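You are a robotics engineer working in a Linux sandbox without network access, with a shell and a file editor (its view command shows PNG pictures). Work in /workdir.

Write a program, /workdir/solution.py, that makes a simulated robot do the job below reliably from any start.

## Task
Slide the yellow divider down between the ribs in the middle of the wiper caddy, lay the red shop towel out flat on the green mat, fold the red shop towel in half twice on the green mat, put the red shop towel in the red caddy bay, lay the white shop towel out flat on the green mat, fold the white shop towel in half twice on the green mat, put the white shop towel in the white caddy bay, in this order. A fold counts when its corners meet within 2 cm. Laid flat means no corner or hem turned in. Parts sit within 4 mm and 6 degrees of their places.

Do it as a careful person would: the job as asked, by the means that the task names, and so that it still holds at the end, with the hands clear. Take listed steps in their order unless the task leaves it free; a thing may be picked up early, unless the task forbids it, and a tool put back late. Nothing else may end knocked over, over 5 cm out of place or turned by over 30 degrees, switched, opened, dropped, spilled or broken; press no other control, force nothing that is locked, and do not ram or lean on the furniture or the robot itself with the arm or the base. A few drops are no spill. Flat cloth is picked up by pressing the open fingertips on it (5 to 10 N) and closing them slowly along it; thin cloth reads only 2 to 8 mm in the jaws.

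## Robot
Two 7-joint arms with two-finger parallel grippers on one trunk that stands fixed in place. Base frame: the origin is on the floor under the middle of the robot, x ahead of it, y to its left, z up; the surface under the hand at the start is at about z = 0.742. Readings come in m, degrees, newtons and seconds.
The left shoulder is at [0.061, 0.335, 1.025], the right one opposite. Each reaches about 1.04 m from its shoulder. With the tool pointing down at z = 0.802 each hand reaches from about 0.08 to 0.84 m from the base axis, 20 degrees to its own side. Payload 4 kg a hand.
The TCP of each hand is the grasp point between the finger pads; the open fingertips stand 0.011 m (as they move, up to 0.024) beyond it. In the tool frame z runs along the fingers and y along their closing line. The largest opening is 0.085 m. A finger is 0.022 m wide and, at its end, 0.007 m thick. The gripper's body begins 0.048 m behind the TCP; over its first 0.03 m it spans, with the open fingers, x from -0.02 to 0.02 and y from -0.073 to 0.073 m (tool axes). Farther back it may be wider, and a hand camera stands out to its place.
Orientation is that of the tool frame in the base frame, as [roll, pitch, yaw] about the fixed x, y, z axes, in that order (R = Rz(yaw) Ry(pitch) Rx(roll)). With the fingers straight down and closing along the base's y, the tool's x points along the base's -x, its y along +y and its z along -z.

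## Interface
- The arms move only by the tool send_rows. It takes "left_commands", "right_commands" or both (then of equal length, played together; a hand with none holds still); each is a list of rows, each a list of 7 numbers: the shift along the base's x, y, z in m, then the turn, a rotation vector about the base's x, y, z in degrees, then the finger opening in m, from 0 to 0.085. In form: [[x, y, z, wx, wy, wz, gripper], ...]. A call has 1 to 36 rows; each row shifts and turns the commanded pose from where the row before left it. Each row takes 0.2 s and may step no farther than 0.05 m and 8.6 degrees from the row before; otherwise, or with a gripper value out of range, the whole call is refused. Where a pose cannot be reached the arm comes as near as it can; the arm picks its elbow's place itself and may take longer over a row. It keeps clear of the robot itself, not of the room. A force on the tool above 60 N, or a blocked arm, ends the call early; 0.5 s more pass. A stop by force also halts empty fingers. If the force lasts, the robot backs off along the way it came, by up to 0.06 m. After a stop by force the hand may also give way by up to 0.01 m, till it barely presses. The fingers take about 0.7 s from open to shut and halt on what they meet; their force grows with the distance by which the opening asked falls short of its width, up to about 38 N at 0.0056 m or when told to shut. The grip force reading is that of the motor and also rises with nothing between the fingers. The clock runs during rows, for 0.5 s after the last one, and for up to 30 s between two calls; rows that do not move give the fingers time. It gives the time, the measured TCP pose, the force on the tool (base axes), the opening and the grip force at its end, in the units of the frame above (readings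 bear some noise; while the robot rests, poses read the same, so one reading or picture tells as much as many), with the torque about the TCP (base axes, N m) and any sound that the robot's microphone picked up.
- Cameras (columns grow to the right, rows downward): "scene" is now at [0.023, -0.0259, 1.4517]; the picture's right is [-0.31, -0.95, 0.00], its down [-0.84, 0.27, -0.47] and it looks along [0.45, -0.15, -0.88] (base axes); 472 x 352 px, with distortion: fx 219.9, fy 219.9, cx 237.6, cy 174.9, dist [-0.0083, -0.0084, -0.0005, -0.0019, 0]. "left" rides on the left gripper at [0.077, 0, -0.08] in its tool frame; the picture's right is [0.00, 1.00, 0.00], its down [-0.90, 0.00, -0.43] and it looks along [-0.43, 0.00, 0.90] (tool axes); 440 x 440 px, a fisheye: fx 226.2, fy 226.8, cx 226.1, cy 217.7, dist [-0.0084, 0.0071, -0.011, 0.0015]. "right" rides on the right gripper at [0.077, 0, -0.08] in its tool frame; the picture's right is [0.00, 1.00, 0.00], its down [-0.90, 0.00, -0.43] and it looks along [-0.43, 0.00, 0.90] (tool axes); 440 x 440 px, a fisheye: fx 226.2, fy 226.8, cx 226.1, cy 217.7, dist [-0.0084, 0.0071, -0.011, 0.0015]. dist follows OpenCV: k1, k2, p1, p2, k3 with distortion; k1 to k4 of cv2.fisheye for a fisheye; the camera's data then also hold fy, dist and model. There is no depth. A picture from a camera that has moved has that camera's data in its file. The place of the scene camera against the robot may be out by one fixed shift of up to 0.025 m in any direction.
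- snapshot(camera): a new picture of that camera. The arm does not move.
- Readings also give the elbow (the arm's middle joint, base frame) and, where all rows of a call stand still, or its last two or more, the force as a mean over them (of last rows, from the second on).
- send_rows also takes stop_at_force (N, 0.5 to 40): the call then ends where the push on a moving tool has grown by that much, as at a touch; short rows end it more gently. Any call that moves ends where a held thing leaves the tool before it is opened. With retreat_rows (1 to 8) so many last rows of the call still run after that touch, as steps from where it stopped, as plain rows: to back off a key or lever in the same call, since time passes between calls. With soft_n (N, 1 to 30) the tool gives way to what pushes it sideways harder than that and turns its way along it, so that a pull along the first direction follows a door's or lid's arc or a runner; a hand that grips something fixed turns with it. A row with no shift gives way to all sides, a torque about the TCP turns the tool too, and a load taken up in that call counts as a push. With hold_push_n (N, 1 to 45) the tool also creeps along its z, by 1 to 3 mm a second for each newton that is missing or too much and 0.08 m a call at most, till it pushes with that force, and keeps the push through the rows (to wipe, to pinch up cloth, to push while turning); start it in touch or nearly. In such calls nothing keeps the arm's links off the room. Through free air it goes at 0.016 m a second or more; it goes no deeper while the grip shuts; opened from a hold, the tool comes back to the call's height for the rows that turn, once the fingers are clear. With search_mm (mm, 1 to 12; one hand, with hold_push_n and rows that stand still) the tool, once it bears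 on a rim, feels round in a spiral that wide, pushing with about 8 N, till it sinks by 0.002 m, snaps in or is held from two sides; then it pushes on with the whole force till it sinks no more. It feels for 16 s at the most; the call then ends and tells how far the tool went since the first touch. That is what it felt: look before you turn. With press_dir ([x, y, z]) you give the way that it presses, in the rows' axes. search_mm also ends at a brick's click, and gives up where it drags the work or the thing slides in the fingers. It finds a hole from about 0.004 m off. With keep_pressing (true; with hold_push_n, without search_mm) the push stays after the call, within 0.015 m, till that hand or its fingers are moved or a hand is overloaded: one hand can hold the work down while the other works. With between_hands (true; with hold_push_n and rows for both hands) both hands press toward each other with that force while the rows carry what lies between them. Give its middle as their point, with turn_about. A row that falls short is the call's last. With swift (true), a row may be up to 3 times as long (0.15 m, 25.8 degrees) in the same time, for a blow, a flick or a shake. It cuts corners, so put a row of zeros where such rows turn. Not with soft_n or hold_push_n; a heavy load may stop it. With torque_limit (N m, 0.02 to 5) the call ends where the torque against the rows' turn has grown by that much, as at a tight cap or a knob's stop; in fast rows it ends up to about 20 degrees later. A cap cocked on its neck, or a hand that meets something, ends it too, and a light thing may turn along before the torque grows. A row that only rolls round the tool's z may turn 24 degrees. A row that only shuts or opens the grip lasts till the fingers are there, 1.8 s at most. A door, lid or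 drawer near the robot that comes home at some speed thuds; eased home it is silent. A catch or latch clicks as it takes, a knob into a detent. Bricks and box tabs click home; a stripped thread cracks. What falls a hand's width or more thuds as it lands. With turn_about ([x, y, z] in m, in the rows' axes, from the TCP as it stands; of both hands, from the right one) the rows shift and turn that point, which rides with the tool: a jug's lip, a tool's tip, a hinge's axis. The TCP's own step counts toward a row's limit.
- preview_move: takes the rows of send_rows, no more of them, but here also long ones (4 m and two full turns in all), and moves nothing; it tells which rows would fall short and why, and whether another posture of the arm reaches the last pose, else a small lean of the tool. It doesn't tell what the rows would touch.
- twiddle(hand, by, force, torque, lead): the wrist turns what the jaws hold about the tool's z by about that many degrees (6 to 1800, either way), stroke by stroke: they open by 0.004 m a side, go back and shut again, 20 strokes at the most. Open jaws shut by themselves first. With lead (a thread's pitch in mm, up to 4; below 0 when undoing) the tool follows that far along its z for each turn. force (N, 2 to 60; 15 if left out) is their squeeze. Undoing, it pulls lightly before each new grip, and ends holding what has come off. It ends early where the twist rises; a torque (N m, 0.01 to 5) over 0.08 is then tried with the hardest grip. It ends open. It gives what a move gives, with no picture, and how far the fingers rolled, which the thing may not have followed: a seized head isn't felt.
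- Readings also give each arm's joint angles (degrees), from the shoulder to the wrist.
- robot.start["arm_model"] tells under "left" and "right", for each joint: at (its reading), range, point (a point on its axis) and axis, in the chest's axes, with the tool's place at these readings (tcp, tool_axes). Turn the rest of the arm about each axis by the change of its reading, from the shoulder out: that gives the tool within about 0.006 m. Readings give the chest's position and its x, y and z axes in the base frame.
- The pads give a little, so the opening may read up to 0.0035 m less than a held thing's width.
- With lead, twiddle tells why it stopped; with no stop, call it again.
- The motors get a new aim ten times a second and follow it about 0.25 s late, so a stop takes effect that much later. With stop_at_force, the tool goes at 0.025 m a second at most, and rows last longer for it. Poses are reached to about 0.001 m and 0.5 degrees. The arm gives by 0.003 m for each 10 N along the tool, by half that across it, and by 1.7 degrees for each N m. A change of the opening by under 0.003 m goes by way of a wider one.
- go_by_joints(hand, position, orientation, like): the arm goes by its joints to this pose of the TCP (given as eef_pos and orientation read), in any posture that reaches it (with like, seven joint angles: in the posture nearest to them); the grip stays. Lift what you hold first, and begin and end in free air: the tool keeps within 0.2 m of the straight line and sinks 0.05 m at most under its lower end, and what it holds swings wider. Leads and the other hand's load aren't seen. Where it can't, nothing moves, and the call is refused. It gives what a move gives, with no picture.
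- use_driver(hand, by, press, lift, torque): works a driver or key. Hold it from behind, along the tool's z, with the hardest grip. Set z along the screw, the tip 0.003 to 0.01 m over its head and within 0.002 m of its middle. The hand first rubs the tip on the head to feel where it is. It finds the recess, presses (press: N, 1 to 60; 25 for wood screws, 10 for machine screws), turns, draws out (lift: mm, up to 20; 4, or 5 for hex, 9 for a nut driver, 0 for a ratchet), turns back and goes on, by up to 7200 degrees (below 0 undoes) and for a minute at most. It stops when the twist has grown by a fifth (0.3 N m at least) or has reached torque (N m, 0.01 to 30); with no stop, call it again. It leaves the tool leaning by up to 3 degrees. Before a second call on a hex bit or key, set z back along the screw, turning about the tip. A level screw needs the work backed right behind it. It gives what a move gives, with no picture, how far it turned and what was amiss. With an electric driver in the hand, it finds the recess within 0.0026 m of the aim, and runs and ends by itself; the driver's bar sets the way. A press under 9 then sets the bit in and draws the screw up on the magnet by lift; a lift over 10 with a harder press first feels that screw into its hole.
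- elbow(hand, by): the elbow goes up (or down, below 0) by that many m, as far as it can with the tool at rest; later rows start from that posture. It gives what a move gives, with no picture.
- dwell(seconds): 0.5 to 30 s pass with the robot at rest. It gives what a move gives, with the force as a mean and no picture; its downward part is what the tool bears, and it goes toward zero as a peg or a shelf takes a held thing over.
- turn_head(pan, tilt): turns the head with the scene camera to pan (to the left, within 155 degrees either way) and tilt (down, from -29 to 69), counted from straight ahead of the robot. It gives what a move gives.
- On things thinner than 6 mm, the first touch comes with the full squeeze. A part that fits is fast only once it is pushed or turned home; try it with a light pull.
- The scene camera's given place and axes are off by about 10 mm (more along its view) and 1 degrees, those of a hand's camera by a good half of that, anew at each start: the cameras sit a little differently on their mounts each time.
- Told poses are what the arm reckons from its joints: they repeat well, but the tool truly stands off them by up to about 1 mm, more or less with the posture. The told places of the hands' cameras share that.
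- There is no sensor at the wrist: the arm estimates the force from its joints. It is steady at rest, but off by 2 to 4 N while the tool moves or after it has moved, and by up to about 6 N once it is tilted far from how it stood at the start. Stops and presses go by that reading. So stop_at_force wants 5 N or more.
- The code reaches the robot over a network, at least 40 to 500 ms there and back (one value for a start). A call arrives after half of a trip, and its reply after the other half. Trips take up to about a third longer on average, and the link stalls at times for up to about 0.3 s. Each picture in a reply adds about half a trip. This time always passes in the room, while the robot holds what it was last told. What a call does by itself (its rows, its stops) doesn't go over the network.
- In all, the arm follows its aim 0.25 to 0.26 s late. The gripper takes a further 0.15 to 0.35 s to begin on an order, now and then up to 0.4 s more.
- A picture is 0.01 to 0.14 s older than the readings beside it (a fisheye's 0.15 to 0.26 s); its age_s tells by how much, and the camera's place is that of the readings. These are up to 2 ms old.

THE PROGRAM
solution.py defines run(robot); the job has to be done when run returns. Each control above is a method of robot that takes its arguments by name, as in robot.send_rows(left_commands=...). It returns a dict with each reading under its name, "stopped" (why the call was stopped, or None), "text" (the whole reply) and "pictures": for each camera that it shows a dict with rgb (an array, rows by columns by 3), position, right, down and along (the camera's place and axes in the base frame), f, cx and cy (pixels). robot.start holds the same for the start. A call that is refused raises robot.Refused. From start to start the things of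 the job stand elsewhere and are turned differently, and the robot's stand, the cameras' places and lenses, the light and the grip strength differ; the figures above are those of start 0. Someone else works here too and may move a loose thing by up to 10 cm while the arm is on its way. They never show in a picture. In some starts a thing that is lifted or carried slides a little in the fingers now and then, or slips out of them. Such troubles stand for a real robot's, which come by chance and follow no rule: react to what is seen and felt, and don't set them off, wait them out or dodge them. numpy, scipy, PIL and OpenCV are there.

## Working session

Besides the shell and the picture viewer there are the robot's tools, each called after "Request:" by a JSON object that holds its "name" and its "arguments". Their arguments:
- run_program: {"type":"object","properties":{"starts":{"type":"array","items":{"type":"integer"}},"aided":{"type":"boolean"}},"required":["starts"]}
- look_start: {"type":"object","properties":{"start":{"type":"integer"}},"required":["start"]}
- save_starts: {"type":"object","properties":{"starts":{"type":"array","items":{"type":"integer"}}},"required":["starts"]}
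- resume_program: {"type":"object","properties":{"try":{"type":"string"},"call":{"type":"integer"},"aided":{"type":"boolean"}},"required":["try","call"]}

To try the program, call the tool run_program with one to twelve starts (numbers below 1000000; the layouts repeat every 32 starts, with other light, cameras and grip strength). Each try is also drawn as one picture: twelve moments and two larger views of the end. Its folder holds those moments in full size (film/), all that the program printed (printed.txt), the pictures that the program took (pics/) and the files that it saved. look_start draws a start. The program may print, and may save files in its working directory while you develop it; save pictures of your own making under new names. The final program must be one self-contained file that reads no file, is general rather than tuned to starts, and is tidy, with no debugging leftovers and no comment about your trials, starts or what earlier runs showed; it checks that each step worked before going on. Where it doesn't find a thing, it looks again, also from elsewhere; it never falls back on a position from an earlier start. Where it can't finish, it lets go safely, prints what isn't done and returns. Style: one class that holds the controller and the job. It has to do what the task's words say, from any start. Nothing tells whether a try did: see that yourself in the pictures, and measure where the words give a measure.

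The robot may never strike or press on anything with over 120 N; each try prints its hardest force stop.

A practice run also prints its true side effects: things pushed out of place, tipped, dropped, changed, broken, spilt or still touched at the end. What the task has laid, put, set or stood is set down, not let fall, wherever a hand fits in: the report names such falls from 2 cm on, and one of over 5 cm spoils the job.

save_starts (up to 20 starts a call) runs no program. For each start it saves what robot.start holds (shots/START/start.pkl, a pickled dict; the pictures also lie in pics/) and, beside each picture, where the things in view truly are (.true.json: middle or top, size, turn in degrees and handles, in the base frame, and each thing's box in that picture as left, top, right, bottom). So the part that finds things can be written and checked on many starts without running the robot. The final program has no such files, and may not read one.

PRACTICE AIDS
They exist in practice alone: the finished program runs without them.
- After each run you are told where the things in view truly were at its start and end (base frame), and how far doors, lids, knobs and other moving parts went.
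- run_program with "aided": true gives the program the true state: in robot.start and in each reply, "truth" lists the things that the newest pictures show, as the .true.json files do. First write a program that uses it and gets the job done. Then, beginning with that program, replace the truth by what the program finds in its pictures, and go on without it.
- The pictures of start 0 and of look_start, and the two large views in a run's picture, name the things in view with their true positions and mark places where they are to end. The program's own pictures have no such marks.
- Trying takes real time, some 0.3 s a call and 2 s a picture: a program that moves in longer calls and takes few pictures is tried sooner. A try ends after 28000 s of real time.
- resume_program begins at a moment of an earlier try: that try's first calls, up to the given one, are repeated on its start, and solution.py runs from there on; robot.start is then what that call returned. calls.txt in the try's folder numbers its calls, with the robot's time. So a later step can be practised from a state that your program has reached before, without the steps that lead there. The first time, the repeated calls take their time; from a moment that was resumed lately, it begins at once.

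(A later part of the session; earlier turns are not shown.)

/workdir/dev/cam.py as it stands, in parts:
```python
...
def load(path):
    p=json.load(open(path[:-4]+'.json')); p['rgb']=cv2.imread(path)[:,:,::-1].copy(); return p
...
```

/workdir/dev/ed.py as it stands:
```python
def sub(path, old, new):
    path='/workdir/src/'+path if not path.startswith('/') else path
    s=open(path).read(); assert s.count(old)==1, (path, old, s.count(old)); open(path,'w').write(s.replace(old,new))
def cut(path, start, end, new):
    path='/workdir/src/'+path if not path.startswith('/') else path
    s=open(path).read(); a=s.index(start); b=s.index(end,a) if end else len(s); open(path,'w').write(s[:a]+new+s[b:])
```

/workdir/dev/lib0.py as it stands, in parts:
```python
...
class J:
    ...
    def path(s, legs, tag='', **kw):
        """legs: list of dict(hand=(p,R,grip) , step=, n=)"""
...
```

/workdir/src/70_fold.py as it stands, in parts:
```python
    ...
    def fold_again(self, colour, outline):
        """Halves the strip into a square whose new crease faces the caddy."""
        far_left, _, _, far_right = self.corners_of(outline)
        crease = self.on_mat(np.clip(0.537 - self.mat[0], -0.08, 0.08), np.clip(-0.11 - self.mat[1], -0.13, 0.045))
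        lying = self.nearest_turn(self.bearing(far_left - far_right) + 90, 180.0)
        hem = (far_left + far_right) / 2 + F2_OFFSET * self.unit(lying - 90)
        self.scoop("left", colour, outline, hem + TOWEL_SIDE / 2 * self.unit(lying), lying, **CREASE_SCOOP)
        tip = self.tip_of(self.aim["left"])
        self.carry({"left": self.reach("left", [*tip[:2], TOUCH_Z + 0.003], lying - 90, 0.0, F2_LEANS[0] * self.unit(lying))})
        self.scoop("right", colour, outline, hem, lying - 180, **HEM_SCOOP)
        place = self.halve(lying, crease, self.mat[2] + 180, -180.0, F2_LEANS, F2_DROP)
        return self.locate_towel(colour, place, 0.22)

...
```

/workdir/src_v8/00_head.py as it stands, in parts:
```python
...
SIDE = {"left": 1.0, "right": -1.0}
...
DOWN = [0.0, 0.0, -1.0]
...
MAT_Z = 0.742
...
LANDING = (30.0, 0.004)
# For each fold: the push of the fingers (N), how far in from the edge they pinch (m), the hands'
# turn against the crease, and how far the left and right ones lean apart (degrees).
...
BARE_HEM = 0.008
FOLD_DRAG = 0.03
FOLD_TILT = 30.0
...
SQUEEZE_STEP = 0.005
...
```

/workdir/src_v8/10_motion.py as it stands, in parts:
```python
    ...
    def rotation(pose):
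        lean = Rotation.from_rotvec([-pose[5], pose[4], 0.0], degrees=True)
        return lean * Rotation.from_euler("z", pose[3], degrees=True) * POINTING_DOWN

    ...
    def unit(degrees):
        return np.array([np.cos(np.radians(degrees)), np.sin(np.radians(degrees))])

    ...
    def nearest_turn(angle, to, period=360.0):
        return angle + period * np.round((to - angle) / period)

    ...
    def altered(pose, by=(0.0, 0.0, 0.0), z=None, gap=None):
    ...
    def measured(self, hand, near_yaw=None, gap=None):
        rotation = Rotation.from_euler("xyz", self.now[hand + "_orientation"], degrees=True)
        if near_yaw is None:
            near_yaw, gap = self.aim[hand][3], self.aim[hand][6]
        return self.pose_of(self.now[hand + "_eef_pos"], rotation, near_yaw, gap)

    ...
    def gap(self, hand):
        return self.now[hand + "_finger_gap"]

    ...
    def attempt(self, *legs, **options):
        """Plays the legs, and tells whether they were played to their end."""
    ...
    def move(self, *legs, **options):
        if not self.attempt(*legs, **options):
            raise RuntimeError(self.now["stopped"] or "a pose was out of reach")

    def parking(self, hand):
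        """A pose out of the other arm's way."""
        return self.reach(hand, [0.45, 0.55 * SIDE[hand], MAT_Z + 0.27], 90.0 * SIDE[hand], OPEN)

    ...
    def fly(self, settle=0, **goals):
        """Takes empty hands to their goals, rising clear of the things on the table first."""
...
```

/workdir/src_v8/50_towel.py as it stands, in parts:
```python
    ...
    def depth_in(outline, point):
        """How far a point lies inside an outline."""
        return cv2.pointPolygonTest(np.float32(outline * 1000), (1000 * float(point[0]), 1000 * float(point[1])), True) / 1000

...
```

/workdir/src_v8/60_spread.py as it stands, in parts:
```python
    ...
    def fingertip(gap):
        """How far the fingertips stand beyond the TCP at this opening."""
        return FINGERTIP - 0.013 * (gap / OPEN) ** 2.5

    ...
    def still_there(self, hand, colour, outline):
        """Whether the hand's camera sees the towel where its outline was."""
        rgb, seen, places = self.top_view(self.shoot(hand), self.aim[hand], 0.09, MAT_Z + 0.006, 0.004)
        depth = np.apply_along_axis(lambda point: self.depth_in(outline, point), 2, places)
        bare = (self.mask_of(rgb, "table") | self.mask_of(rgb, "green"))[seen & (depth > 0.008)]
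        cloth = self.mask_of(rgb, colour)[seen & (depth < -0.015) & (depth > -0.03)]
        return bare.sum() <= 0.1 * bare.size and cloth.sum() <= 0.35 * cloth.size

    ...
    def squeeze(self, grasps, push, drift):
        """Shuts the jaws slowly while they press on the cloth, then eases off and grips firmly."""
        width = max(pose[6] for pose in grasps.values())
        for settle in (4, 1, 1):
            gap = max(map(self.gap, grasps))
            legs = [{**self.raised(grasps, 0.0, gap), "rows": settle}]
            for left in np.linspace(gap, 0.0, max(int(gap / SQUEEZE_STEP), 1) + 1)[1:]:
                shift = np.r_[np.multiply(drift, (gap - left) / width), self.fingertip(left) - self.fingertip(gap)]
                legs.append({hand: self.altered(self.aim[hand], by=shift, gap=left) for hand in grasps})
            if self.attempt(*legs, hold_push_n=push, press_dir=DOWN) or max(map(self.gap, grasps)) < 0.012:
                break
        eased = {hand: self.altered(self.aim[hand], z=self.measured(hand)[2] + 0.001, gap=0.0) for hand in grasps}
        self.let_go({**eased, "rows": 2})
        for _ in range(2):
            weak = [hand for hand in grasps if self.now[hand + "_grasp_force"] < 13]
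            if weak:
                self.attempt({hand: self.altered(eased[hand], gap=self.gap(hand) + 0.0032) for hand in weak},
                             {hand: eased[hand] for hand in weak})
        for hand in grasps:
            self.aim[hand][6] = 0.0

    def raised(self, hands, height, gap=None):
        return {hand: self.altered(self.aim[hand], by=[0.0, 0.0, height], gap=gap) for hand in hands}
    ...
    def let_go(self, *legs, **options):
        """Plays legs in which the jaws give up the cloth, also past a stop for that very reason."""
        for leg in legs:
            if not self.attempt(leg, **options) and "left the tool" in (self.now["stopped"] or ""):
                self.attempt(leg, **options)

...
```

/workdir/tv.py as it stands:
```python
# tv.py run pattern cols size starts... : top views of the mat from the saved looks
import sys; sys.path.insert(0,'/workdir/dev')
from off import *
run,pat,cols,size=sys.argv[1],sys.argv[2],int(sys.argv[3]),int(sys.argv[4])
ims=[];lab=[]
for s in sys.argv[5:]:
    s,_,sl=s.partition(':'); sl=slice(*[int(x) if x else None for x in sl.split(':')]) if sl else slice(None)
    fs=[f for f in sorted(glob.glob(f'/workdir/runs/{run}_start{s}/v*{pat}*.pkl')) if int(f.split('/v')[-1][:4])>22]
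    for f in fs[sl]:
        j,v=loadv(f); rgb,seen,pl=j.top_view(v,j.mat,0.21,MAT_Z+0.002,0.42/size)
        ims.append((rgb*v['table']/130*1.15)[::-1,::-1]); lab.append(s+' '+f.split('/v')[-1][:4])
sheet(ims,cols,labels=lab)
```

```bash
cd /workdir && cat src/50_towel.py src/20_camera.py; cat dev/b4.py dev/e50.py dev/devbase.py dev/state.py dev/args.py dev/which.py mk.sh ph.sh
```

```text
    # ------------------------------------------------------------------ seeing the towels

    def towel_in(self, view, colour):
        """The outline of the towel that lies on the table or the mat, or None."""
        cell = 0.002
        rgb, seen, places = self.top_view(view, self.on_mat(0.1, 0.15), 0.55, MAT_Z + 0.002, cell)
        bare = (self.mask_of(rgb, "table") | self.mask_of(rgb, "green")) & seen
        room = np.zeros(seen.shape, np.uint8)
        for patch in self.patches(cv2.erode(bare.astype(np.uint8), np.ones((3, 3))))[:1]:
            cv2.fillConvexPoly(room, cv2.convexHull(cv2.findNonZero(patch.astype(np.uint8))), 1)
        room = seen & (room > 0)
        if self.caddy is not None:
            away = self.unit(self.nearest_turn(self.caddy[2] + 90, self.bearing(self.caddy[:2] - self.mat[:2]), 180))
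            room &= self.outside_box(places - 0.15 * away, self.caddy, CADDY_SIZE + 0.3) > 0.006
        cloth = (self.mask_of(rgb, colour) & room).astype(np.uint8)
        cloth = cv2.morphologyEx(cloth, cv2.MORPH_CLOSE, np.ones((3, 3)))
        cloth = cv2.morphologyEx(cloth, cv2.MORPH_OPEN, np.ones((2, 2)), anchor=(0, 0))
        for patch in self.patches(cloth, 0.008 / cell ** 2):
            rim = (cv2.dilate(patch.astype(np.uint8), np.ones((9, 9))) > 0) & ~patch
            if bare[rim].mean() > 0.5 and cloth[patch].mean() > 0.75 and patch.sum() * cell ** 2 < 0.11:
                return self.outline_of(view, patch, places)
        return None

    def outline_of(self, view, patch, places):
        """The border of a patch of the top view, each point moved onto the edge in the picture."""
        contour = cv2.findContours(patch.astype(np.uint8), cv2.RETR_EXTERNAL, cv2.CHAIN_APPROX_NONE)[0][0]
        points = places[contour[:, 0, 1], contour[:, 0, 0]]
        along = np.roll(points, -3, axis=0) - np.roll(points, 3, axis=0)
        across = along[:, ::-1] * [1.0, -1.0] / (np.linalg.norm(along, axis=1, keepdims=True) + 1e-9)
        offsets = np.linspace(-0.007, 0.007, 29)
        probes = points[:, None] + offsets[:, None] * across[:, None]
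        rgb, _ = self.sample(view, np.dstack([probes, np.full(probes.shape[:2], MAT_Z + 0.002)]))
        near, far = rgb[:, :3].mean(axis=1), rgb[:, -3:].mean(axis=1)
        share = np.einsum("ijk,ik->ij", rgb - near[:, None], far - near) / (np.sum((far - near) ** 2, axis=1) + 1e-6)[:, None]
        shifts = [np.interp(0.5, np.maximum.accumulate(row), offsets) for row in share]
        return gaussian_filter1d(points + np.clip(shifts, -0.004, 0.004)[:, None] * across, 0.7, axis=0, mode="wrap")

    def locate_towel(self, colour, place=None, height=0.38):
        """The towel's outline, seen from above."""
        def finder(view):
            return self.towel_in(view, colour)

        if place is None:
            place = self.search(finder, colour + " towel", self.survey[::-1]).mean(axis=0)
        return self.look_down_on(place, height, finder, colour + " towel")[1]

    @staticmethod
    def area_of(outline):
        return cv2.contourArea(np.float32(outline * 1000)) * 1e-6

    @staticmethod
    def depth_in(outline, point):
        """How far a point lies inside an outline."""
        return cv2.pointPolygonTest(np.float32(outline * 1000), (1000 * float(point[0]), 1000 * float(point[1])), True) / 1000

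    def corners_of(self, outline):
        """The largest quadrilateral in the outline's hull: far left, near left, near right, far right."""
        hull = outline[cv2.convexHull(np.float32(outline * 1000), returnPoints=False)[:, 0]]
        spans = hull[None] - hull[:, None]
        areas = spans[:, :, None, 0] * spans[:, None, :, 1] - spans[:, :, None, 1] * spans[:, None, :, 0]
        first, third = np.unravel_index(np.argmax(np.ptp(areas, axis=2)), areas.shape[:2])
        corners = hull[[first, np.argmin(areas[first, third]), third, np.argmax(areas[first, third])]]
        return max((np.roll(corners, -k, axis=0) for k in range(4)),
                   key=lambda c: (c[0] + c[1] - c[2] - c[3])[1] + (c[0] + c[3] - c[1] - c[2])[0])

    @staticmethod
    def sides_of(corners):
        return np.linalg.norm(corners - np.roll(corners, -1, axis=0), axis=1)

    def overhang(self, outline):
        """How far an outline stands out over the mat's edge."""
        return self.outside_box(outline, self.mat, MAT_SIZE).max()

    def tip_angles(self, outline):
        """The angle of the outline at each of its four corners; one that is turned in is blunt."""
        ahead, behind = np.roll(outline, 7, axis=0) - outline, np.roll(outline, -7, axis=0) - outline
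        cosines = np.sum(ahead * behind, axis=1) / np.linalg.norm(ahead, axis=1) / np.linalg.norm(behind, axis=1)
        return np.degrees(np.arccos([cosines[np.linalg.norm(outline - corner, axis=1) < 0.008].max()
                                     for corner in self.corners_of(outline)]))

    def unevenness(self, outline):
        """How far the outline is from the whole square on the mat; up to 1 the towel lies flat."""
        return max((TOWEL_SIDE - self.sides_of(self.corners_of(outline)).min()) / 0.015,
                   (TOWEL_SIDE - np.sqrt(self.area_of(outline))) / 0.0095,
                   (self.tip_angles(outline).max() - 90) / 28, 1.2 + self.overhang(outline) / 0.01)
    # ------------------------------------------------------------------ cameras

    def shoot(self, camera):
        return self.view_of(camera, self.robot.snapshot(camera=camera)["pictures"][camera])

    def view_of(self, camera, picture):
        """A picture with its camera's place, the pixels that show the room, and their tints."""
        view = dict(picture, camera=camera,
                    axes=np.array([picture["right"], picture["down"], picture["along"]], float))
        rgb = cv2.GaussianBlur(np.asarray(picture["rgb"], np.float32), (0, 0), 0.7)
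        rows, columns = np.indices(rgb.shape[:2])
        free = np.ones(rgb.shape[:2], bool)
        if camera != "scene":
            aside, gap = np.abs(columns - picture["cx"]), self.gap(camera)
            free = (rows < 243) | ((aside < max(1300 * gap - 50, 600 * gap - 8)) & (rows < 345))
            free |= (aside > 48 + 950 * gap) & (rows < 285)
            free &= np.hypot(columns - picture["cx"], rows - picture["cy"]) < 240
        free[:2], free[-2:], free[:, :2], free[:, -2:] = False, False, False, False
        view["image"], view["free"] = rgb, free
        view["table"] = self.table_colour(view)
        return view

    @staticmethod
    def tint(rgb):
        logs = np.log(np.maximum(rgb, 0.0) + 3.0)
        return logs[..., [0, 2]] - logs[..., [1]]

    def table_colour(self, view):
        """The table top's colour in this picture, the reference for all other colours."""
        rgb = view["image"][view["free"] & (view["image"][..., 1] > 50)]
        tints, centre = self.tint(rgb), TABLE_TINT
        for radius in (0.2, 0.12, 0.08):
            near = np.linalg.norm(tints - centre, axis=1) < radius
            if near.sum() < 200:
                return 130.0 * np.exp([centre[0], 0.0, centre[1]])
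            centre = np.median(tints[near], axis=0)
        return np.median(rgb[near], axis=0)

    def placed(self, view, error=None):
        """The camera's place and axes, with the error of its mount taken out."""
        if error is None:
            error = self.mount_error.get(view["camera"], np.zeros(6))
        return (view["position"] + error[:3] @ view["axes"],
                Rotation.from_rotvec(error[3:]).as_matrix() @ view["axes"])

    def project(self, view, points):
        position, axes = self.placed(view)
        x, y, z = np.moveaxis((np.asarray(points, float) - position) @ axes.T, -1, 0)
        k = view["dist"]
        if view["model"] == "fisheye":
            radius = np.hypot(x, y) + 1e-12
            angle = np.arctan2(radius, z)
            scale = angle * np.polyval([k[3], k[2], k[1], k[0], 1.0], angle ** 2) / radius
        else:
            z = np.maximum(z, 1e-6)
            scale = np.polyval([k[1], k[0], 1.0], np.minimum((x * x + y * y) / z ** 2, 2.5)) / z
        return np.stack([view["cx"] + view["f"] * x * scale, view["cy"] + view["fy"] * y * scale], -1)

    def rays(self, view, pixels, error=None):
        """The place of a hand's camera and the directions in which it sees these pixels."""
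        position, axes = self.placed(view, error)
        offset = (np.asarray(pixels, float) - [view["cx"], view["cy"]]) / [view["f"], view["fy"]]
        radius = np.linalg.norm(offset, axis=-1, keepdims=True) + 1e-12
        angle, k = radius, view["dist"]
        for _ in range(5):
            angle = radius / np.polyval([k[3], k[2], k[1], k[0], 1.0], angle ** 2)
        return position, np.concatenate([offset / radius * np.sin(angle), np.cos(angle)], -1) @ axes

    def on_level(self, view, pixels, z, error=None):
        position, directions = self.rays(view, pixels, error)
        return position[:2] + directions[..., :2] * (z - position[2]) / directions[..., 2:]

    @staticmethod
    def read(view, pixels):
        """Colours (over the table's) at a 2D array of pixels, and where they show the room."""
        u, v = np.moveaxis(pixels.astype(np.float32), -1, 0)
        rgb = cv2.remap(view["image"], u, v, cv2.INTER_LINEAR)
        seen = cv2.remap(view["free"].astype(np.uint8), u, v, cv2.INTER_NEAREST) > 0
        return rgb * (130.0 / view["table"]), seen

    def sample(self, view, points):
        return self.read(view, self.project(view, points))

    def top_view(self, view, centre, half, z, cell):
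        """The picture as a map of the level z: its colours, what is seen, and the cells' places."""
        steps = np.arange(-half, half, cell)
        places = np.stack(np.meshgrid(centre[0] + steps, centre[1] + steps, indexing="ij"), -1)
        rgb, seen = self.sample(view, np.dstack([places, np.full(places.shape[:2], z)]))
        return rgb, seen, places

    def mask_of(self, rgb, colour):
        tints = self.tint(rgb)
        nearest = np.argmin([np.linalg.norm(tints - tint, axis=-1) for _, tint in TINTS], axis=0)
        return np.array([name == colour for name, _ in TINTS])[nearest] & (rgb.max(axis=-1) > 40)

    @staticmethod
    def patches(mask, least=1):
        """The connected parts of a mask with their holes filled, the largest first."""
        contours, _ = cv2.findContours(mask.astype(np.uint8), cv2.RETR_EXTERNAL, cv2.CHAIN_APPROX_NONE)
        contours = sorted((c for c in contours if cv2.contourArea(c) >= least),
                          key=cv2.contourArea, reverse=True)
        return [cv2.drawContours(np.zeros(mask.shape, np.uint8), [c], -1, 1, -1) > 0 for c in contours]

    def box_of(self, points, near_turn=0.0):
        """Middle, size and turn of the least rectangle round the points, turned about as given."""
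        _, _, turn = cv2.minAreaRect(np.asarray(points, np.float32) * 1000)
        turn = self.nearest_turn(turn, near_turn, 90.0)
        axes = np.array([self.unit(turn), self.unit(turn + 90)])
        low, high = (points @ axes.T).min(axis=0), (points @ axes.T).max(axis=0)
        return (low + high) / 2 @ axes, high - low, turn

    def sharpen(self, view, pixels, across):
        """Moves pixels along `across` onto the edge there. Gives those that lie on a clear edge,
        and the colours beyond it."""
        across = across / (np.linalg.norm(across, axis=1, keepdims=True) + 1e-12)
        offsets = np.linspace(-4.0, 4.0, 33)
        rgb, seen = self.read(view, pixels[:, None] + offsets[:, None] * across[:, None])
        near, far = rgb[:, :4].mean(axis=1), rgb[:, -4:].mean(axis=1)
        contrast = np.linalg.norm(far - near, axis=1)
        clear = seen.all(axis=1) & (contrast > 25)
        share = np.einsum("ijk,ik->ij", rgb - near[:, None], far - near)[clear] / contrast[clear, None] ** 2
        crossing = [np.interp(0.5, np.maximum.accumulate(row), offsets) for row in share]
        return pixels[clear] + np.reshape(crossing, (-1, 1)) * across[clear], far[clear]

    def border(self, view, mask, every=1):
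        """The pixels on the outer border of a mask of the picture, and the colours beyond them."""
        contours, _ = cv2.findContours(mask.astype(np.uint8), cv2.RETR_EXTERNAL, cv2.CHAIN_APPROX_NONE)
        pixels = [contour[::every, 0] for contour in contours if len(contour) > 12]
        if not pixels:
            return np.zeros((0, 2)), np.zeros((0, 3))
        u, v = np.vstack(pixels).T
        down, right = np.gradient(cv2.GaussianBlur(mask.astype(np.float32), (0, 0), 2.0))
        return self.sharpen(view, np.stack([u, v], -1).astype(float), -np.stack([right[v, u], down[v, u]], -1))

    def coloured(self, view, colour):
        """The mask of the picture's pixels that have this colour."""
        return self.mask_of(view["image"] * (130.0 / view["table"]), colour) & view["free"]

    def outside_box(self, points, box, size):
        """How far level points lie outside a rectangle (x, y, turn); below 0 inside it."""
        axes = np.array([self.unit(box[2]), self.unit(box[2] + 90)])
        return (np.abs((points - box[:2]) @ axes.T) - np.asarray(size) / 2).max(axis=-1)

    def looking_at(self, hand, target, height, yaw=None):
        """The pose whose camera stands `height` above the mat's level, over the target."""
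        yaw = 90.0 * SIDE[hand] if yaw is None else yaw
        at = np.asarray(target[:2]) + (0.077 - 0.03 * height) * self.unit(yaw)
        return self.reach(hand, [*at, MAT_Z + height - 0.08], yaw, OPEN, pivot=height - 0.08)

    def look(self, hand, pose):
        self.fly(settle=2, **{hand: pose, OTHER[hand]: self.parking(OTHER[hand])})
        return self.shoot(hand)



import random, inspect
G = globals()
LIMIT = 760
def vary(j, **choices):
    picked = {k: random.choice(v) for k, v in choices.items()}
    G.update(picked); j.log('   VAR', picked)
def layers(j, tag):
    t = j.T(j.colour + ' shop towel')
    if not t: return
    a = 1000 * np.array(t['own_corners'])
    if tag == 'flat':
        m = a.mean(axis=0); ang = np.degrees(np.arctan2(a[:, 1] - m[1], a[:, 0] - m[0]))
        j.order = list(np.argsort(ang))
        j.log('   PHASE flat', j.colour, 't', j.robot.t, 'sides', np.linalg.norm(a - np.roll(a, -1, 0), axis=1).round(), 'diag', np.round([np.linalg.norm(a[0] - a[2]), np.linalg.norm(a[1] - a[3])]), 'z', (a[:, 2] - 742).round(), 'top', t['top_z'], 'open', t['lies_open'])
        return
    a = a[j.order]; d = sorted(np.linalg.norm(p - q) for p, q in itertools.combinations(a, 2)); m = a.mean(axis=0)
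    f = lambda v: '[' + ' '.join('%3.0f' % x for x in v) + ']'
    j.log('   PHASE', tag, 'max %.0f' % (d[1] if tag == 'F1' else d[-1]), 'x', f(a[:, 0] - m[0]), 'y', f(a[:, 1] - m[1]), 'z', f(a[:, 2] - 742), 'at', f(m[:2]), 'top', t['top_z'], t['lies_open'], 'gap %.1f %.1f' % (1000 * j.gap('left'), 1000 * j.gap('right')))
def wrap(name, tag=None, after=None, **choices):
    base = getattr(Dev, name)
    def f(s, *a, **k):
        if choices: vary(s, **choices)
        if a and isinstance(a[0], str) and a[0] in ('red', 'white'): s.colour = a[0]
        s.log('   DO', name, 't', s.robot.t)
        if s.robot.t > LIMIT and name in ('hang_and_lay', 'drag', 'shake_out', 'insert_divider'): raise TimeoutError
        try: r = base(s, *a, **k)
        except RuntimeError as e:
            s.log('   TROUBLE in', name, e); raise
        if tag: layers(s, tag)
        if after: after(s)
        return r
    setattr(Dev, name, f)
def carry(s, *legs):
    who, up = [f.function for f in inspect.stack(0)[1:3]]
    second = who == 'halve' and up == 'fold_again'
    if second and len(legs) == 4: s.shoot('right'); s.shoot('left'); layers(s, 'pinched')
    if who == 'stow' and len(legs) == 3: s.shoot('right'); layers(s, 'taken')
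    TowelJob.carry(s, *legs)
    if who == 'stow': s.shoot('right'); layers(s, {3: 'lifted', 2: 'hung'}.get(len(legs), 'in'))
    if second: s.shoot('right'); layers(s, 'hanging' if len(legs) == 4 else 'laid')
Dev.carry = carry
Dev.unevenness = lambda s, o: s.log('   unevenness =', TowelJob.unevenness(s, o)) or TowelJob.unevenness(s, o)
trace('is_folded', 'divider_is_seated', 'slide_in', 'line_up', 'choose_hold', 'divider_between', 'pick_up_fallen')
def setup(F1={}, F2={}, ST={}):
    for n in ('hang_and_lay', 'drag', 'shake_out', 'pull_apart', 'insert_divider', 'level_divider', 'stand_up', 'locate_caddy', 'withdraw'): wrap(n)
    wrap('spread', 'flat'); wrap('fold_once', 'F1', **F1); wrap('fold_again', 'F2', **F2); wrap('stow', 'stowed', **ST)
def run(robot):
    j = Dev(robot)
    try:
        j.work()
        j.log('DONE t', j.robot.t)
    except Exception:
        j.log(traceback.format_exc())
        j.withdraw()
setup()
def run(robot):
    j = resumed(robot); j.colour = colour = COLOUR
    try:
        o = j.towel_in(j.shoot('right'), colour); layers(j, 'flat')
        o = j.fold_again(colour, j.fold_once(colour, o))
    except Exception:
        j.log(traceback.format_exc())


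import time, traceback, pickle
np.set_printoptions(precision=4, suppress=True, linewidth=220)


class Spy:
    """Counts and logs the robot's calls."""
    def __init__(s, robot, log):
        s._r = robot; s._log = log; s.n = 0; s.start = robot.start; s.Refused = robot.Refused; s.truth = {}; s.t = 0
        s.see(robot.start)
    def see(s, r):
        for t in r.get('truth', []) or []:
            s.truth[t['name']] = t
    def __getattr__(s, name):
        f = getattr(s._r, name)
        def call(**kw):
            r = f(**kw); s.n += 1; s.see(r); s.t = r.get('t', s.t)
            if name != 'snapshot' and 't' in r:
                import inspect
                who = [x.function for x in inspect.stack(0)[1:7] if x.function not in ('attempt', 'move', 'call')][:2]
                out = f"[{s.n}] t={r['t']} {'<'.join(who)}"
                for h in HANDS:
                    if h + '_commands' in kw or kw.get('hand') == h:
                        out += f" | {h[0]}{len(kw.get(h + '_commands', []))} {r[h+'_eef_pos']} F={r[h+'_wrist_force']} gap={r[h+'_finger_gap']*1000:.1f} g={r[h+'_grasp_force']} j7={r[h+'_joint angles'][6]:.0f}"
                extra = [l for l in r['text'].split('\n') if not l.startswith(('t:', 'left_', 'right_', 'chest', 'head', 'left joints allow', 'right joints allow', 'stops so far'))]
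                s._log(out, *(['!!'] + extra if extra else []))
            return r
        return call


class Dev(TowelJob):
    def __init__(s, robot):
        s.logf = open('log.txt', 'w')
        spy = Spy(robot, s.log)
        if 'left_eef_pos' not in robot.start:
            spy.start = spy.dwell(seconds=0.5)
        super().__init__(spy)
        s.shots = 0
    def log(s, *a):
        print(*a, file=s.logf, flush=True)
    def resume(s):
        for h in HANDS:
            g = 0.0 if s.now[h + '_grasp_force'] > 6 else min(OPEN, s.gap(h))
            s.aim[h] = s.measured(h, SIDE[h] * (145 - s.now[h + '_joint angles'][6]), g)
    def shoot(s, camera):
        v = super().shoot(camera)
        s.keep(v)
        return v
    def keep(s, v):
        import inspect
        who = inspect.stack(0)[2].function
        if who in ('_phase', 'state'): who += '_' + inspect.stack(0)[2].frame.f_locals['tag'].replace(' ', '')
        if who == 'look' and inspect.stack(0)[4].function == 'close_look': who += '_' + inspect.stack(0)[4].frame.f_locals['tag']
        if who == 'look' and inspect.stack(0)[3].function == 'stow': who += '_stowed'
        d = {k: x for k, x in v.items() if k not in ('image', 'free')}
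        d.update(truth=dict(s.robot.truth), mount=dict(s.mount_error), mat=s.mat, caddy=s.caddy, gaps={h: s.gap(h) for h in HANDS}, aim={h: s.aim[h].copy() for h in HANDS}, now={k: x for k, x in s.now.items() if k not in ('pictures', 'truth', 'text')}, who=who)
        pickle.dump(d, open(f'v{s.robot.n:04d}_{v["camera"]}_{who}.pkl', 'wb'))
        s.log(f'[{s.robot.n}] shoot', v['camera'], who)
    def locate_towel(s, colour, *a):
        o = super().locate_towel(colour, *a); s.tw(colour, 'seen'); return o
    def T(s, name):
        return s.robot.truth.get(name)
    def tw(s, name, tag=''):
        t = s.T(name + ' shop towel')
        if t:
            s.log('   TRUTH', tag, name, t['own_corners'], 'open', t['lies_open'], 'top', t['top_z'])
            return np.array(t['own_corners'])


def trace(*names):
    for name in names:
        def make(name):
            base = getattr(TowelJob, name)
            def wrapped(s, *a, **k):
                r = base(s, *a, **k)
                def short(x):
                    if isinstance(x, Rotation): return str(np.round(x.as_euler('xyz', degrees=True), 2))
                    if isinstance(x, (tuple, list)): return '(' + ', '.join(short(y) for y in x) + ')'
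                    if isinstance(x, dict): return '{..}'
                    if isinstance(x, np.ndarray) and x.size > 24: return f'<{x.shape}>'
                    if isinstance(x, float): return f'{x:.4f}'
                    return str(x).replace('\n', '')
                s.log(f'   >> {name}{short(a)} = {short(r)}')
                return r
            return wrapped
        setattr(Dev, name, make(name))


def resumed(robot):
    j = Dev(robot); j.resume()
    j.mat, j.caddy = np.array([0.48137, -0.08934, 0.26825]), np.array([0.5198, -0.42376, 0.2878])
    j.mount_error = {'left': np.array([0.0018, 0.00039, -0.00903, 0.00513, 0.00766, 0.00911]), 'right': np.array([0.00362, -0.00266, -0.00306, 0.00247, 0.0065, -0.00264])}
    return j
COLOUR='red'
STARTS = {0: [0.4483, 0.1056, 1.0644], 1: [0.4152, 0.1977, 1.0816], 2: [0.4117, 0.2041, 1.0783], 3: [0.4648, 0.2818, 1.075], 4: [0.4865, 0.2421, 1.0557], 5: [0.5036, 0.203, 0.9941], 6: [0.4649, 0.2811, 1.0601], 7: [0.4351, 0.15, 1.0672], 8: [0.5326, 0.1048, 1.007], 9: [0.505, 0.2755, 1.0309], 10: [0.507, 0.1956, 1.0284], 11: [0.4424, 0.1254, 1.0382], 12: [0.4249, 0.1749, 1.0634], 13: [0.4826, 0.2495, 1.0455], 14: [0.5162, 0.3409, 0.9929], 15: [0.5327, 0.1052, 1.0098], 16: [0.4899, 0.2349, 1.0527], 17: [0.422, 0.1827, 1.0804], 18: [0.5272, 0.1305, 0.9813], 19: [0.4273, 0.169, 1.0799], 20: [0.4764, 0.2627, 1.0024], 21: [0.5089, 0.1896, 0.9987], 22: [0.4901, 0.2345, 1.0525], 23: [0.3744, 0.0352, 1.012], 24: [0.5093, 0.1885, 1.0417], 25: [0.5026, 0.2041, 1.0075], 26: [0.4301, 0.1629, 1.0677], 27: [0.4487, 0.1005, 1.0349], 28: [0.5146, 0.1744, 1.0076], 29: [0.4425, 0.1242, 1.0508], 30: [0.4855, 0.2443, 1.05], 31: [0.469, 0.2756, 1.0458]}
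def which(robot):
    p = np.array(robot.start['left_eef_pos'])
    return min(STARTS, key=lambda k: np.linalg.norm(p - STARTS[k]))
#!/bin/bash
# mk.sh experiment-files...
cd /workdir; cat src/[0-8]*.py dev/devbase.py dev/which.py "$@" > solution.py; python3 -m py_compile solution.py; date
#!/bin/bash
cd /workdir; date; d=$(ls runs | tail -1 | cut -c1-3); for r in runs/${d}_*; do echo "== $r"; grep -h "${1:-PHASE\|TROUBLE\|DONE\|Error\|GAPS\|VAR}" $r/log.txt | cut -c4-${2:-130}; done
```

```bash
cd /workdir && cat dev/ed.py && cat > /tmp/e1.py <<'EOF'
import sys; sys.path.insert(0, 'dev')
from ed import *
sub('60_spread.py', '''                break
        eased = {hand: self.altered(self.aim[hand], z=self.measured(hand)[2] + 0.001, gap=0.0) for hand in grasps}
        self.let_go({**eased, "rows": 2})
        for _ in range(2):
            weak = [hand for hand in grasps if self.now[hand + "_grasp_force"] < 13]
            if weak:
                self.attempt({hand: self.altered(eased[hand], gap=self.gap(hand) + 0.0032) for hand in weak},
                             {hand: eased[hand] for hand in weak})
        for hand in grasps:
            self.aim[hand][6] = 0.0
''', '''                break
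        self.take_hold(grasps)

    def take_hold(self, hands):
        """Eases the shut fingers off the mat and makes them grip firmly."""
        eased = {hand: self.altered(self.aim[hand], z=self.measured(hand)[2] + 0.001, gap=0.0) for hand in hands}
        self.let_go({**eased, "rows": 2})
        for _ in range(2):
            weak = [hand for hand in hands if self.now[hand + "_grasp_force"] < 13]
            if weak:
                self.attempt({hand: self.altered(eased[hand], gap=self.gap(hand) + 0.0032) for hand in weak},
                             {hand: eased[hand] for hand in weak})
        for hand in hands:
            self.aim[hand][6] = 0.0

    def scoop(self, hand, colour, outline, edge, way, width, beyond, thickness):
        """Takes all layers at an edge that faces `way`: the inner finger holds them down, and the
        outer one scrapes over the mat from `beyond` the edge and curls them up."""
        out = self.unit(way)
        for _ in range(2):
            edge = edge + self.depth_in(outline, edge) * out
        yaw = self.nearest_turn(way + 90, 100 * SIDE[hand], 180)

        def pose(gap, height=0.0):
            lean = min(np.arcsin(min(thickness / (gap + 0.007), 1.0)), np.radians(12))
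            pose = np.r_[edge - (width - beyond) * out, MAT_Z + 0.003 + thickness + height, yaw, np.degrees(lean) * out, gap]
            pose[:3] += self.rotation(pose).apply([0.0, 0.0, -self.fingertip(gap)]) + gap / 2 * np.r_[np.cos(lean) * out, -np.sin(lean)]
            return pose

        self.fly(settle=1, **{hand: pose(width, 0.06)})
        if not self.still_there(hand, colour, outline):
            raise RuntimeError(f"the {colour} towel was not where it had been seen")
        self.move({hand: pose(width, 0.015), "step": 0.02}, {hand: pose(width), "step": 0.006})
        for settle in (5, 1, 1):
            gaps = np.arange(min(self.gap(hand), width), 0.0029, -SQUEEZE_STEP)
            sunk = [0.0, 0.0, self.aim[hand][2] - pose(gaps[0])[2]]
            if self.attempt({hand: self.altered(pose(gaps[0]), by=sunk), "rows": settle},
                            *({hand: self.altered(pose(gap), by=sunk)} for gap in gaps[1:]),
                            {hand: self.altered(pose(gaps[-1]), by=sunk, gap=0.0)},
                            hold_push_n=10.0, press_dir=DOWN) or self.gap(hand) < 0.012:
                break
        self.take_hold([hand])
        if self.gap(hand) < 0.001:
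            raise RuntimeError(f"a pinch on the {colour} towel caught nothing")
''')
cut('00_head.py', '# For each fold: the push', 'FOLD_DRAG =', '''BARE_HEM = 0.002
TAUT = 0.004
LAND_UP = 0.0
F2_OFFSET = 0.008
F2_LEANS = (30.0, 8.0)
F2_DROP = 0.128
CREASE_SCOOP = {"width": 0.032, "beyond": 0.007, "thickness": 0.003}
HEM_SCOOP = {"width": 0.034, "beyond": 0.006, "thickness": 0.0025}
''')
sub('70_fold.py', '''        self.scoop("left", colour''', '''        self.fly(right=self.parking("right"))
        self.scoop("left", colour''')
EOF
python3 /tmp/e1.py && sed -n 32,50p src/00_head.py && ./mk.sh dev/state.py dev/b4.py dev/e50.py dev/args.py && python3 dev/mock.py runs/070_start1/v0078* | tail -30
```

```text
def sub(path, old, new):
    path='/workdir/src/'+path if not path.startswith('/') else path
    s=open(path).read(); assert s.count(old)==1, (path, old, s.count(old)); open(path,'w').write(s.replace(old,new))
def cut(path, start, end, new):
    path='/workdir/src/'+path if not path.startswith('/') else path
    s=open(path).read(); a=s.index(start); b=s.index(end,a) if end else len(s); open(path,'w').write(s[:a]+new+s[b:])
TOUCH_Z = MAT_Z + FINGERTIP + 0.003
PINCH_GAP = 0.045
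TAIL = 0.014
LANDING = (30.0, 0.004)
BARE_HEM = 0.002
TAUT = 0.004
LAND_UP = 0.0
F2_OFFSET = 0.008
F2_LEANS = (30.0, 8.0)
F2_DROP = 0.128
CREASE_SCOOP = {"width": 0.032, "beyond": 0.007, "thickness": 0.003}
HEM_SCOOP = {"width": 0.034, "beyond": 0.006, "thickness": 0.0025}
FOLD_DRAG = 0.03
FOLD_TILT = 30.0
STOW_GAP = 0.04
STOW_BEYOND = 0.007
STOW_ASIDE = 0.012
STOW_DRIFT = 1.1
SQUEEZE_STEP = 0.005
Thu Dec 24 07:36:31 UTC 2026
6
mock time 71
```

Request:
{"name": "resume_program", "arguments": {"try": "070_start1", "call": 78, "aided": true}}

```text
start 1: the program ran to its end; ended at 265 s after 40 calls; force stops 0; side effects: none; picture: runs/073_start1/film.png
truly, at the start (base frame, m): yellow divider middle [0.764, -0.128, 0.774], turned -91.0 degrees; red shop towel middle [0.404, 0.232, 0.754], its own corners [[0.333, 0.3, 0.747], [0.352, 0.215, 0.766], [0.497, 0.167, 0.741], [0.465, 0.313, 0.741]], 27% lying open; green mat top [0.483, -0.09, 0.742], turned -90.0 degrees; red caddy bay top [0.62, -0.425, 0.744], turned -90.0 degrees; white shop towel middle [0.653, 0.291, 0.751], its own corners [[0.562, 0.201, 0.741], [0.713, 0.191, 0.741], [0.751, 0.347, 0.741], [0.627, 0.369, 0.76]], 33% lying open; white caddy bay top [0.42, -0.425, 0.744], turned -90.0 degrees; wiper caddy middle [0.52, -0.425, 0.762], turned -90.0 degrees; divider rest middle [0.764, -0.128, 0.751], turned -91.0 degrees
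truly, at the end (base frame, m): yellow divider middle [0.52, -0.424, 0.774], turned -90.0 degrees; red shop towel middle [0.493, -0.059, 0.751], its own corners [[0.459, 0.074, 0.743], [0.359, -0.013, 0.743], [0.593, -0.016, 0.743], [0.599, 0.018, 0.746]], 41% lying open; green mat top [0.483, -0.09, 0.742], turned -90.0 degrees; red caddy bay top [0.62, -0.425, 0.744], turned -90.0 degrees; white shop towel middle [0.653, 0.291, 0.751], its own corners [[0.562, 0.201, 0.741], [0.713, 0.191, 0.741], [0.751, 0.347, 0.741], [0.627, 0.37, 0.76]], 33% lying open; white caddy bay top [0.42, -0.425, 0.744], turned -90.0 degrees; divider rest middle [0.764, -0.128, 0.751], turned -91.0 degrees; wiper caddy middle [0.52, -0.425, 0.762], turned -90.0 degrees
```

```bash
cd /workdir; d=$(ls -d runs/* | tail -1); echo $d; cut -c1-260 $d/log.txt | tail -70; ls $d
```

```text
runs/073_start1
[1] shoot right run
   PHASE flat red t 0 sides [302. 294. 292. 300.] diag [426. 414.] z [1. 1. 1. 4.] top 0.75 open 0.99
   DO fold_once t 0
[2] t=181.2 fly<pinch | l16 [0.4883, 0.0605, 0.8261] F=[1.7, 0.7, -0.6] gap=45.2 g=0.2 j7=37 | r16 [0.5056, -0.2075, 0.826] F=[-0.5, 1.2, 0.9] gap=45.2 g=0.1 j7=54
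[3] shoot left still_there
[4] t=183.3 pinch<fold_once | l6 [0.4886, 0.0604, 0.766] F=[-0.7, -0.4, -1.1] gap=45.2 g=0.1 j7=35 | r6 [0.5053, -0.2074, 0.7661] F=[1.3, -0.3, 2.1] gap=45.2 g=0.1 j7=51
[5] t=188.9 squeeze<pinch | l13 [0.4897, 0.0591, 0.7674] F=[-2.6, 1.4, 9.2] gap=9.2 g=41.3 j7=35 | r13 [0.5071, -0.2064, 0.7673] F=[0.2, 2.2, 6.8] gap=2.0 g=43.6 j7=50
[6] t=189.9 let_go<take_hold | l2 [0.4887, 0.0605, 0.7697] F=[0.0, -0.5, -0.8] gap=9.2 g=40.5 j7=36 | r2 [0.5062, -0.2067, 0.7705] F=[0.7, 0.4, 0.4] gap=2.0 g=43.3 j7=50
[7] t=195.2 carry<carry | l23 [0.7184, 0.0684, 0.9254] F=[-0.7, -5.2, -0.6] gap=9.2 g=41.2 j7=63 | r23 [0.7216, -0.2044, 0.9237] F=[-0.6, 3.5, 1.7] gap=2.0 g=44.4 j7=71
[8] t=200.7 carry<carry | l23 [0.4717, 0.0653, 0.7744] F=[-1.7, -3.2, 0.0] gap=9.2 g=41.2 j7=-16 | r23 [0.4739, -0.2075, 0.7729] F=[0.8, 1.9, 0.8] gap=2.0 g=43.5 j7=24
[9] t=202.4 let_go<halve | l3 [0.4716, 0.0681, 0.7762] F=[-1.7, -0.4, 0.8] gap=21.1 g=0.0 j7=-16 | r3 [0.4729, -0.2092, 0.7748] F=[1.7, 0.3, 0.9] gap=21.1 g=0.1 j7=24
[10] t=204.1 let_go<halve | l5 [0.4433, 0.0685, 0.8096] F=[0.4, 0.0, -0.7] gap=21.1 g=0.1 j7=-15 | r5 [0.4451, -0.2088, 0.808] F=[0.8, 0.7, 1.2] gap=21.1 g=0.2 j7=24
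[11] t=205.2 halve<fold_once | l2 [0.4431, 0.0679, 0.8795] F=[-1.2, -0.2, 0.2] gap=21.1 g=0.1 j7=-2 | r2 [0.4458, -0.209, 0.8785] F=[0.6, -0.6, 0.2] gap=21.1 g=0.0 j7=22
[12] t=209.4 fly<halve | l12 [0.4508, 0.5491, 1.0115] F=[-0.8, -0.4, -0.2] gap=85.1 g=0.1 j7=121
[13] t=212.8 fly<look | l6 [0.4512, 0.5494, 1.0113] F=[-1.5, -0.9, 0.0] gap=85.1 g=0.0 j7=121 | r6 [0.5358, -0.1386, 0.9618] F=[-0.5, 0.0, 1.4] gap=84.8 g=0.1 j7=64
[14] shoot right look
   TRUTH seen red [[0.599, 0.092, 0.743], [0.595, -0.211, 0.743], [0.616, -0.215, 0.743], [0.614, 0.079, 0.746]] open 0.55 top 0.761
   PHASE F1 max 21 x [-11  10   8  -7] y [-147 -151 143 156] z [  1   1   4   1] at [606 -64] top 0.761 0.55 gap 85.1 84.8
   DO fold_again t 212.8
[15] t=216.9 fly<fold_again | r11 [0.4489, -0.5504, 1.0117] F=[0.1, 1.0, 0.0] gap=84.8 g=0.2 j7=118
[16] t=221.1 fly<scoop | l18 [0.4687, -0.0619, 0.829] F=[-0.3, 0.1, 0.4] gap=31.7 g=0.2 j7=37
[17] shoot left still_there
[18] t=223.2 scoop<fold_again | l6 [0.4688, -0.0622, 0.7687] F=[0.5, 1.0, 0.8] gap=31.7 g=0.0 j7=36
[19] t=226.2 scoop<fold_again | l11 [0.4776, -0.0644, 0.7667] F=[-4.8, 0.5, 10.3] gap=1.7 g=43.6 j7=30
[20] t=227.2 let_go<take_hold | l2 [0.4782, -0.0628, 0.7697] F=[-0.1, 0.0, -1.1] gap=1.7 g=43.5 j7=30
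[21] t=228.4 carry<carry | l3 [0.4706, -0.0627, 0.7694] F=[0.0, 0.0, -1.3] gap=1.7 g=43.8 j7=8
[22] t=233.0 fly<scoop | r16 [0.6115, -0.0611, 0.8288] F=[-0.3, -0.3, 1.0] gap=34.3 g=0.1 j7=62
[23] shoot right still_there
[24] t=235.1 scoop<fold_again | r6 [0.6126, -0.0592, 0.7688] F=[-0.3, 0.5, 2.3] gap=34.3 g=0.0 j7=62
[25] t=238.5 scoop<fold_again | r12 [0.6027, -0.0563, 0.7693] F=[-4.1, 1.1, 13.9] gap=2.0 g=44.1 j7=64
[26] t=240.3 let_go<take_hold | r2 [0.6016, -0.0595, 0.7736] F=[0.6, 1.1, 2.2] gap=1.7 g=43.6 j7=64
[27] shoot right carry
[28] shoot left carry
   PHASE pinched max 297 x [-13  13  10 -11] y [-142 -136 124 155] z [  1   1   4   1] at [612 -65] top 0.763 0.5 gap 1.7 1.7
[29] t=246.2 carry<carry | l21 [0.463, 0.1281, 0.9219] F=[0.0, -1.0, -0.1] gap=1.7 g=43.9 j7=24 | r21 [0.5962, 0.1252, 0.9231] F=[-1.1, 0.6, 1.3] gap=1.7 g=43.8 j7=50
[30] shoot right carry
   PHASE hanging max 203 x [-105  71  61 -27] y [-40 -34  70   4] z [  1  36  45  -1] at [529 134] top 0.912 0.23 gap 1.7 1.7
[31] t=251.7 carry<carry | l23 [0.4648, -0.1208, 0.7696] F=[-0.7, 0.4, 1.7] gap=1.7 g=43.8 j7=16 | r23 [0.6008, -0.1205, 0.7747] F=[1.3, 4.5, 8.7] gap=1.7 g=44.0 j7=91
[32] shoot right carry
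   PHASE laid max 243 x [-144  92  96 -44] y [-31 -34   3  62] z [  1   1   3   1] at [506  25] top 0.78 0.4 gap 1.7 1.7
[33] t=253.7 let_go<halve | l3 [0.4646, -0.1209, 0.7721] F=[-0.4, -0.3, 1.9] gap=21.1 g=0.1 j7=16 | r3 [0.6003, -0.1225, 0.7738] F=[-0.5, 0.3, 1.6] gap=21.1 g=0.1 j7=91
[34] t=255.4 let_go<halve | l5 [0.4652, -0.1488, 0.8043] F=[-0.1, 0.2, 0.5] gap=21.1 g=0.1 j7=19 | r5 [0.6003, -0.15, 0.8066] F=[0.8, 1.6, 0.9] gap=21.1 g=0.0 j7=91
[35] t=256.4 halve<fold_again | l2 [0.4645, -0.1486, 0.8746] F=[0.3, -0.2, -0.8] gap=21.1 g=0.1 j7=22 | r2 [0.6005, -0.151, 0.876] F=[0.5, 0.2, 2.6] gap=21.1 g=0.0 j7=88
[36] t=260.5 fly<halve | l17 [0.4495, 0.5503, 1.0118] F=[-1.9, -0.1, 0.3] gap=84.8 g=0.1 j7=130
[37] t=262.4 fly<look | l6 [0.4492, 0.5496, 1.0119] F=[-2.2, -0.6, -0.7] gap=84.8 g=0.1 j7=130 | r6 [0.5366, -0.1258, 0.8819] F=[0.0, 0.3, 0.8] gap=85.1 g=0.1 j7=60
[38] shoot right look
[39] t=264.2 fly<look | l4 [0.4492, 0.5495, 1.0119] F=[-2.0, -0.7, -0.9] gap=84.8 g=0.0 j7=130 | r4 [0.4934, -0.1203, 0.8824] F=[-0.8, 0.4, 0.1] gap=85.1 g=0.0 j7=57
[40] shoot right look
   TRUTH seen red [[0.459, 0.074, 0.743], [0.359, -0.013, 0.743], [0.593, -0.016, 0.743], [0.599, 0.018, 0.746]] open 0.41 top 0.788
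   PHASE F2 max 242 x [-144  90  96 -44] y [-29 -32   2  58] z [  1   1   4   1] at [502  16] top 0.788 0.41 gap 84.8 85.1
calls.txt
film
film.png
log.txt
pics
printed.txt
solution.py
v0001_right_run.pkl
v0003_left_still_there.pkl
v0014_right_look.pkl
v0017_left_still_there.pkl
v0023_right_still_there.pkl
v0027_right_carry.pkl
v0028_left_carry.pkl
v0030_right_carry.pkl
v0032_right_carry.pkl
v0038_right_look.pkl
v0040_right_look.pkl
```

```bash
cd /workdir && cat dev/seq.py | head -30; python3 - <<'EOF'
import pickle,glob,numpy as np,cv2
from PIL import Image
fs=sorted(glob.glob('runs/073_start1/v00[12-4]*.pkl'))
ims=[]
for f in fs:
    v=pickle.load(open(f,'rb')); im=np.ascontiguousarray(v['rgb']); cv2.putText(im,f.split('/')[-1][:22],(5,15),0,0.5,(255,255,0),1); ims.append(im)
while len(ims)%4: ims.append(ims[0]*0)
Image.fromarray(np.vstack([np.hstack(ims[i:i+4]) for i in range(0,len(ims),4)])).save('pics/m.png')
EOF
```

```text
# seq.py cols half run:from:to ... : top views of every look with the step that came before
import sys,re; sys.path.insert(0,'/workdir/dev')
from tv import *
cols=int(sys.argv[1]); half=float(sys.argv[2]); ims=[];lab=[]
for spec in sys.argv[3:]:
    r,a,b=spec.split(':'); d='/workdir/runs/'+r; last=None; did=''
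    for l in open(d+'/log.txt'):
        m=re.match(r'\[(\d+)\] shoot',l)
        if m: last=int(m[1])
        if l.startswith('   DO '): did=l.split()[1][:9]
        if 'TROUBLE' in l: did+='!'
        if 'TRUTH seen' in l and int(a)<=last<=int(b):
            ims.append(tv(glob.glob(f'{d}/v{last:04d}_*')[0],half,1440//cols,l.split()[2])[0]); lab.append(f"{r.split('start')[1]}:{last} {did}")
sheet(ims,cols,labels=lab)
```

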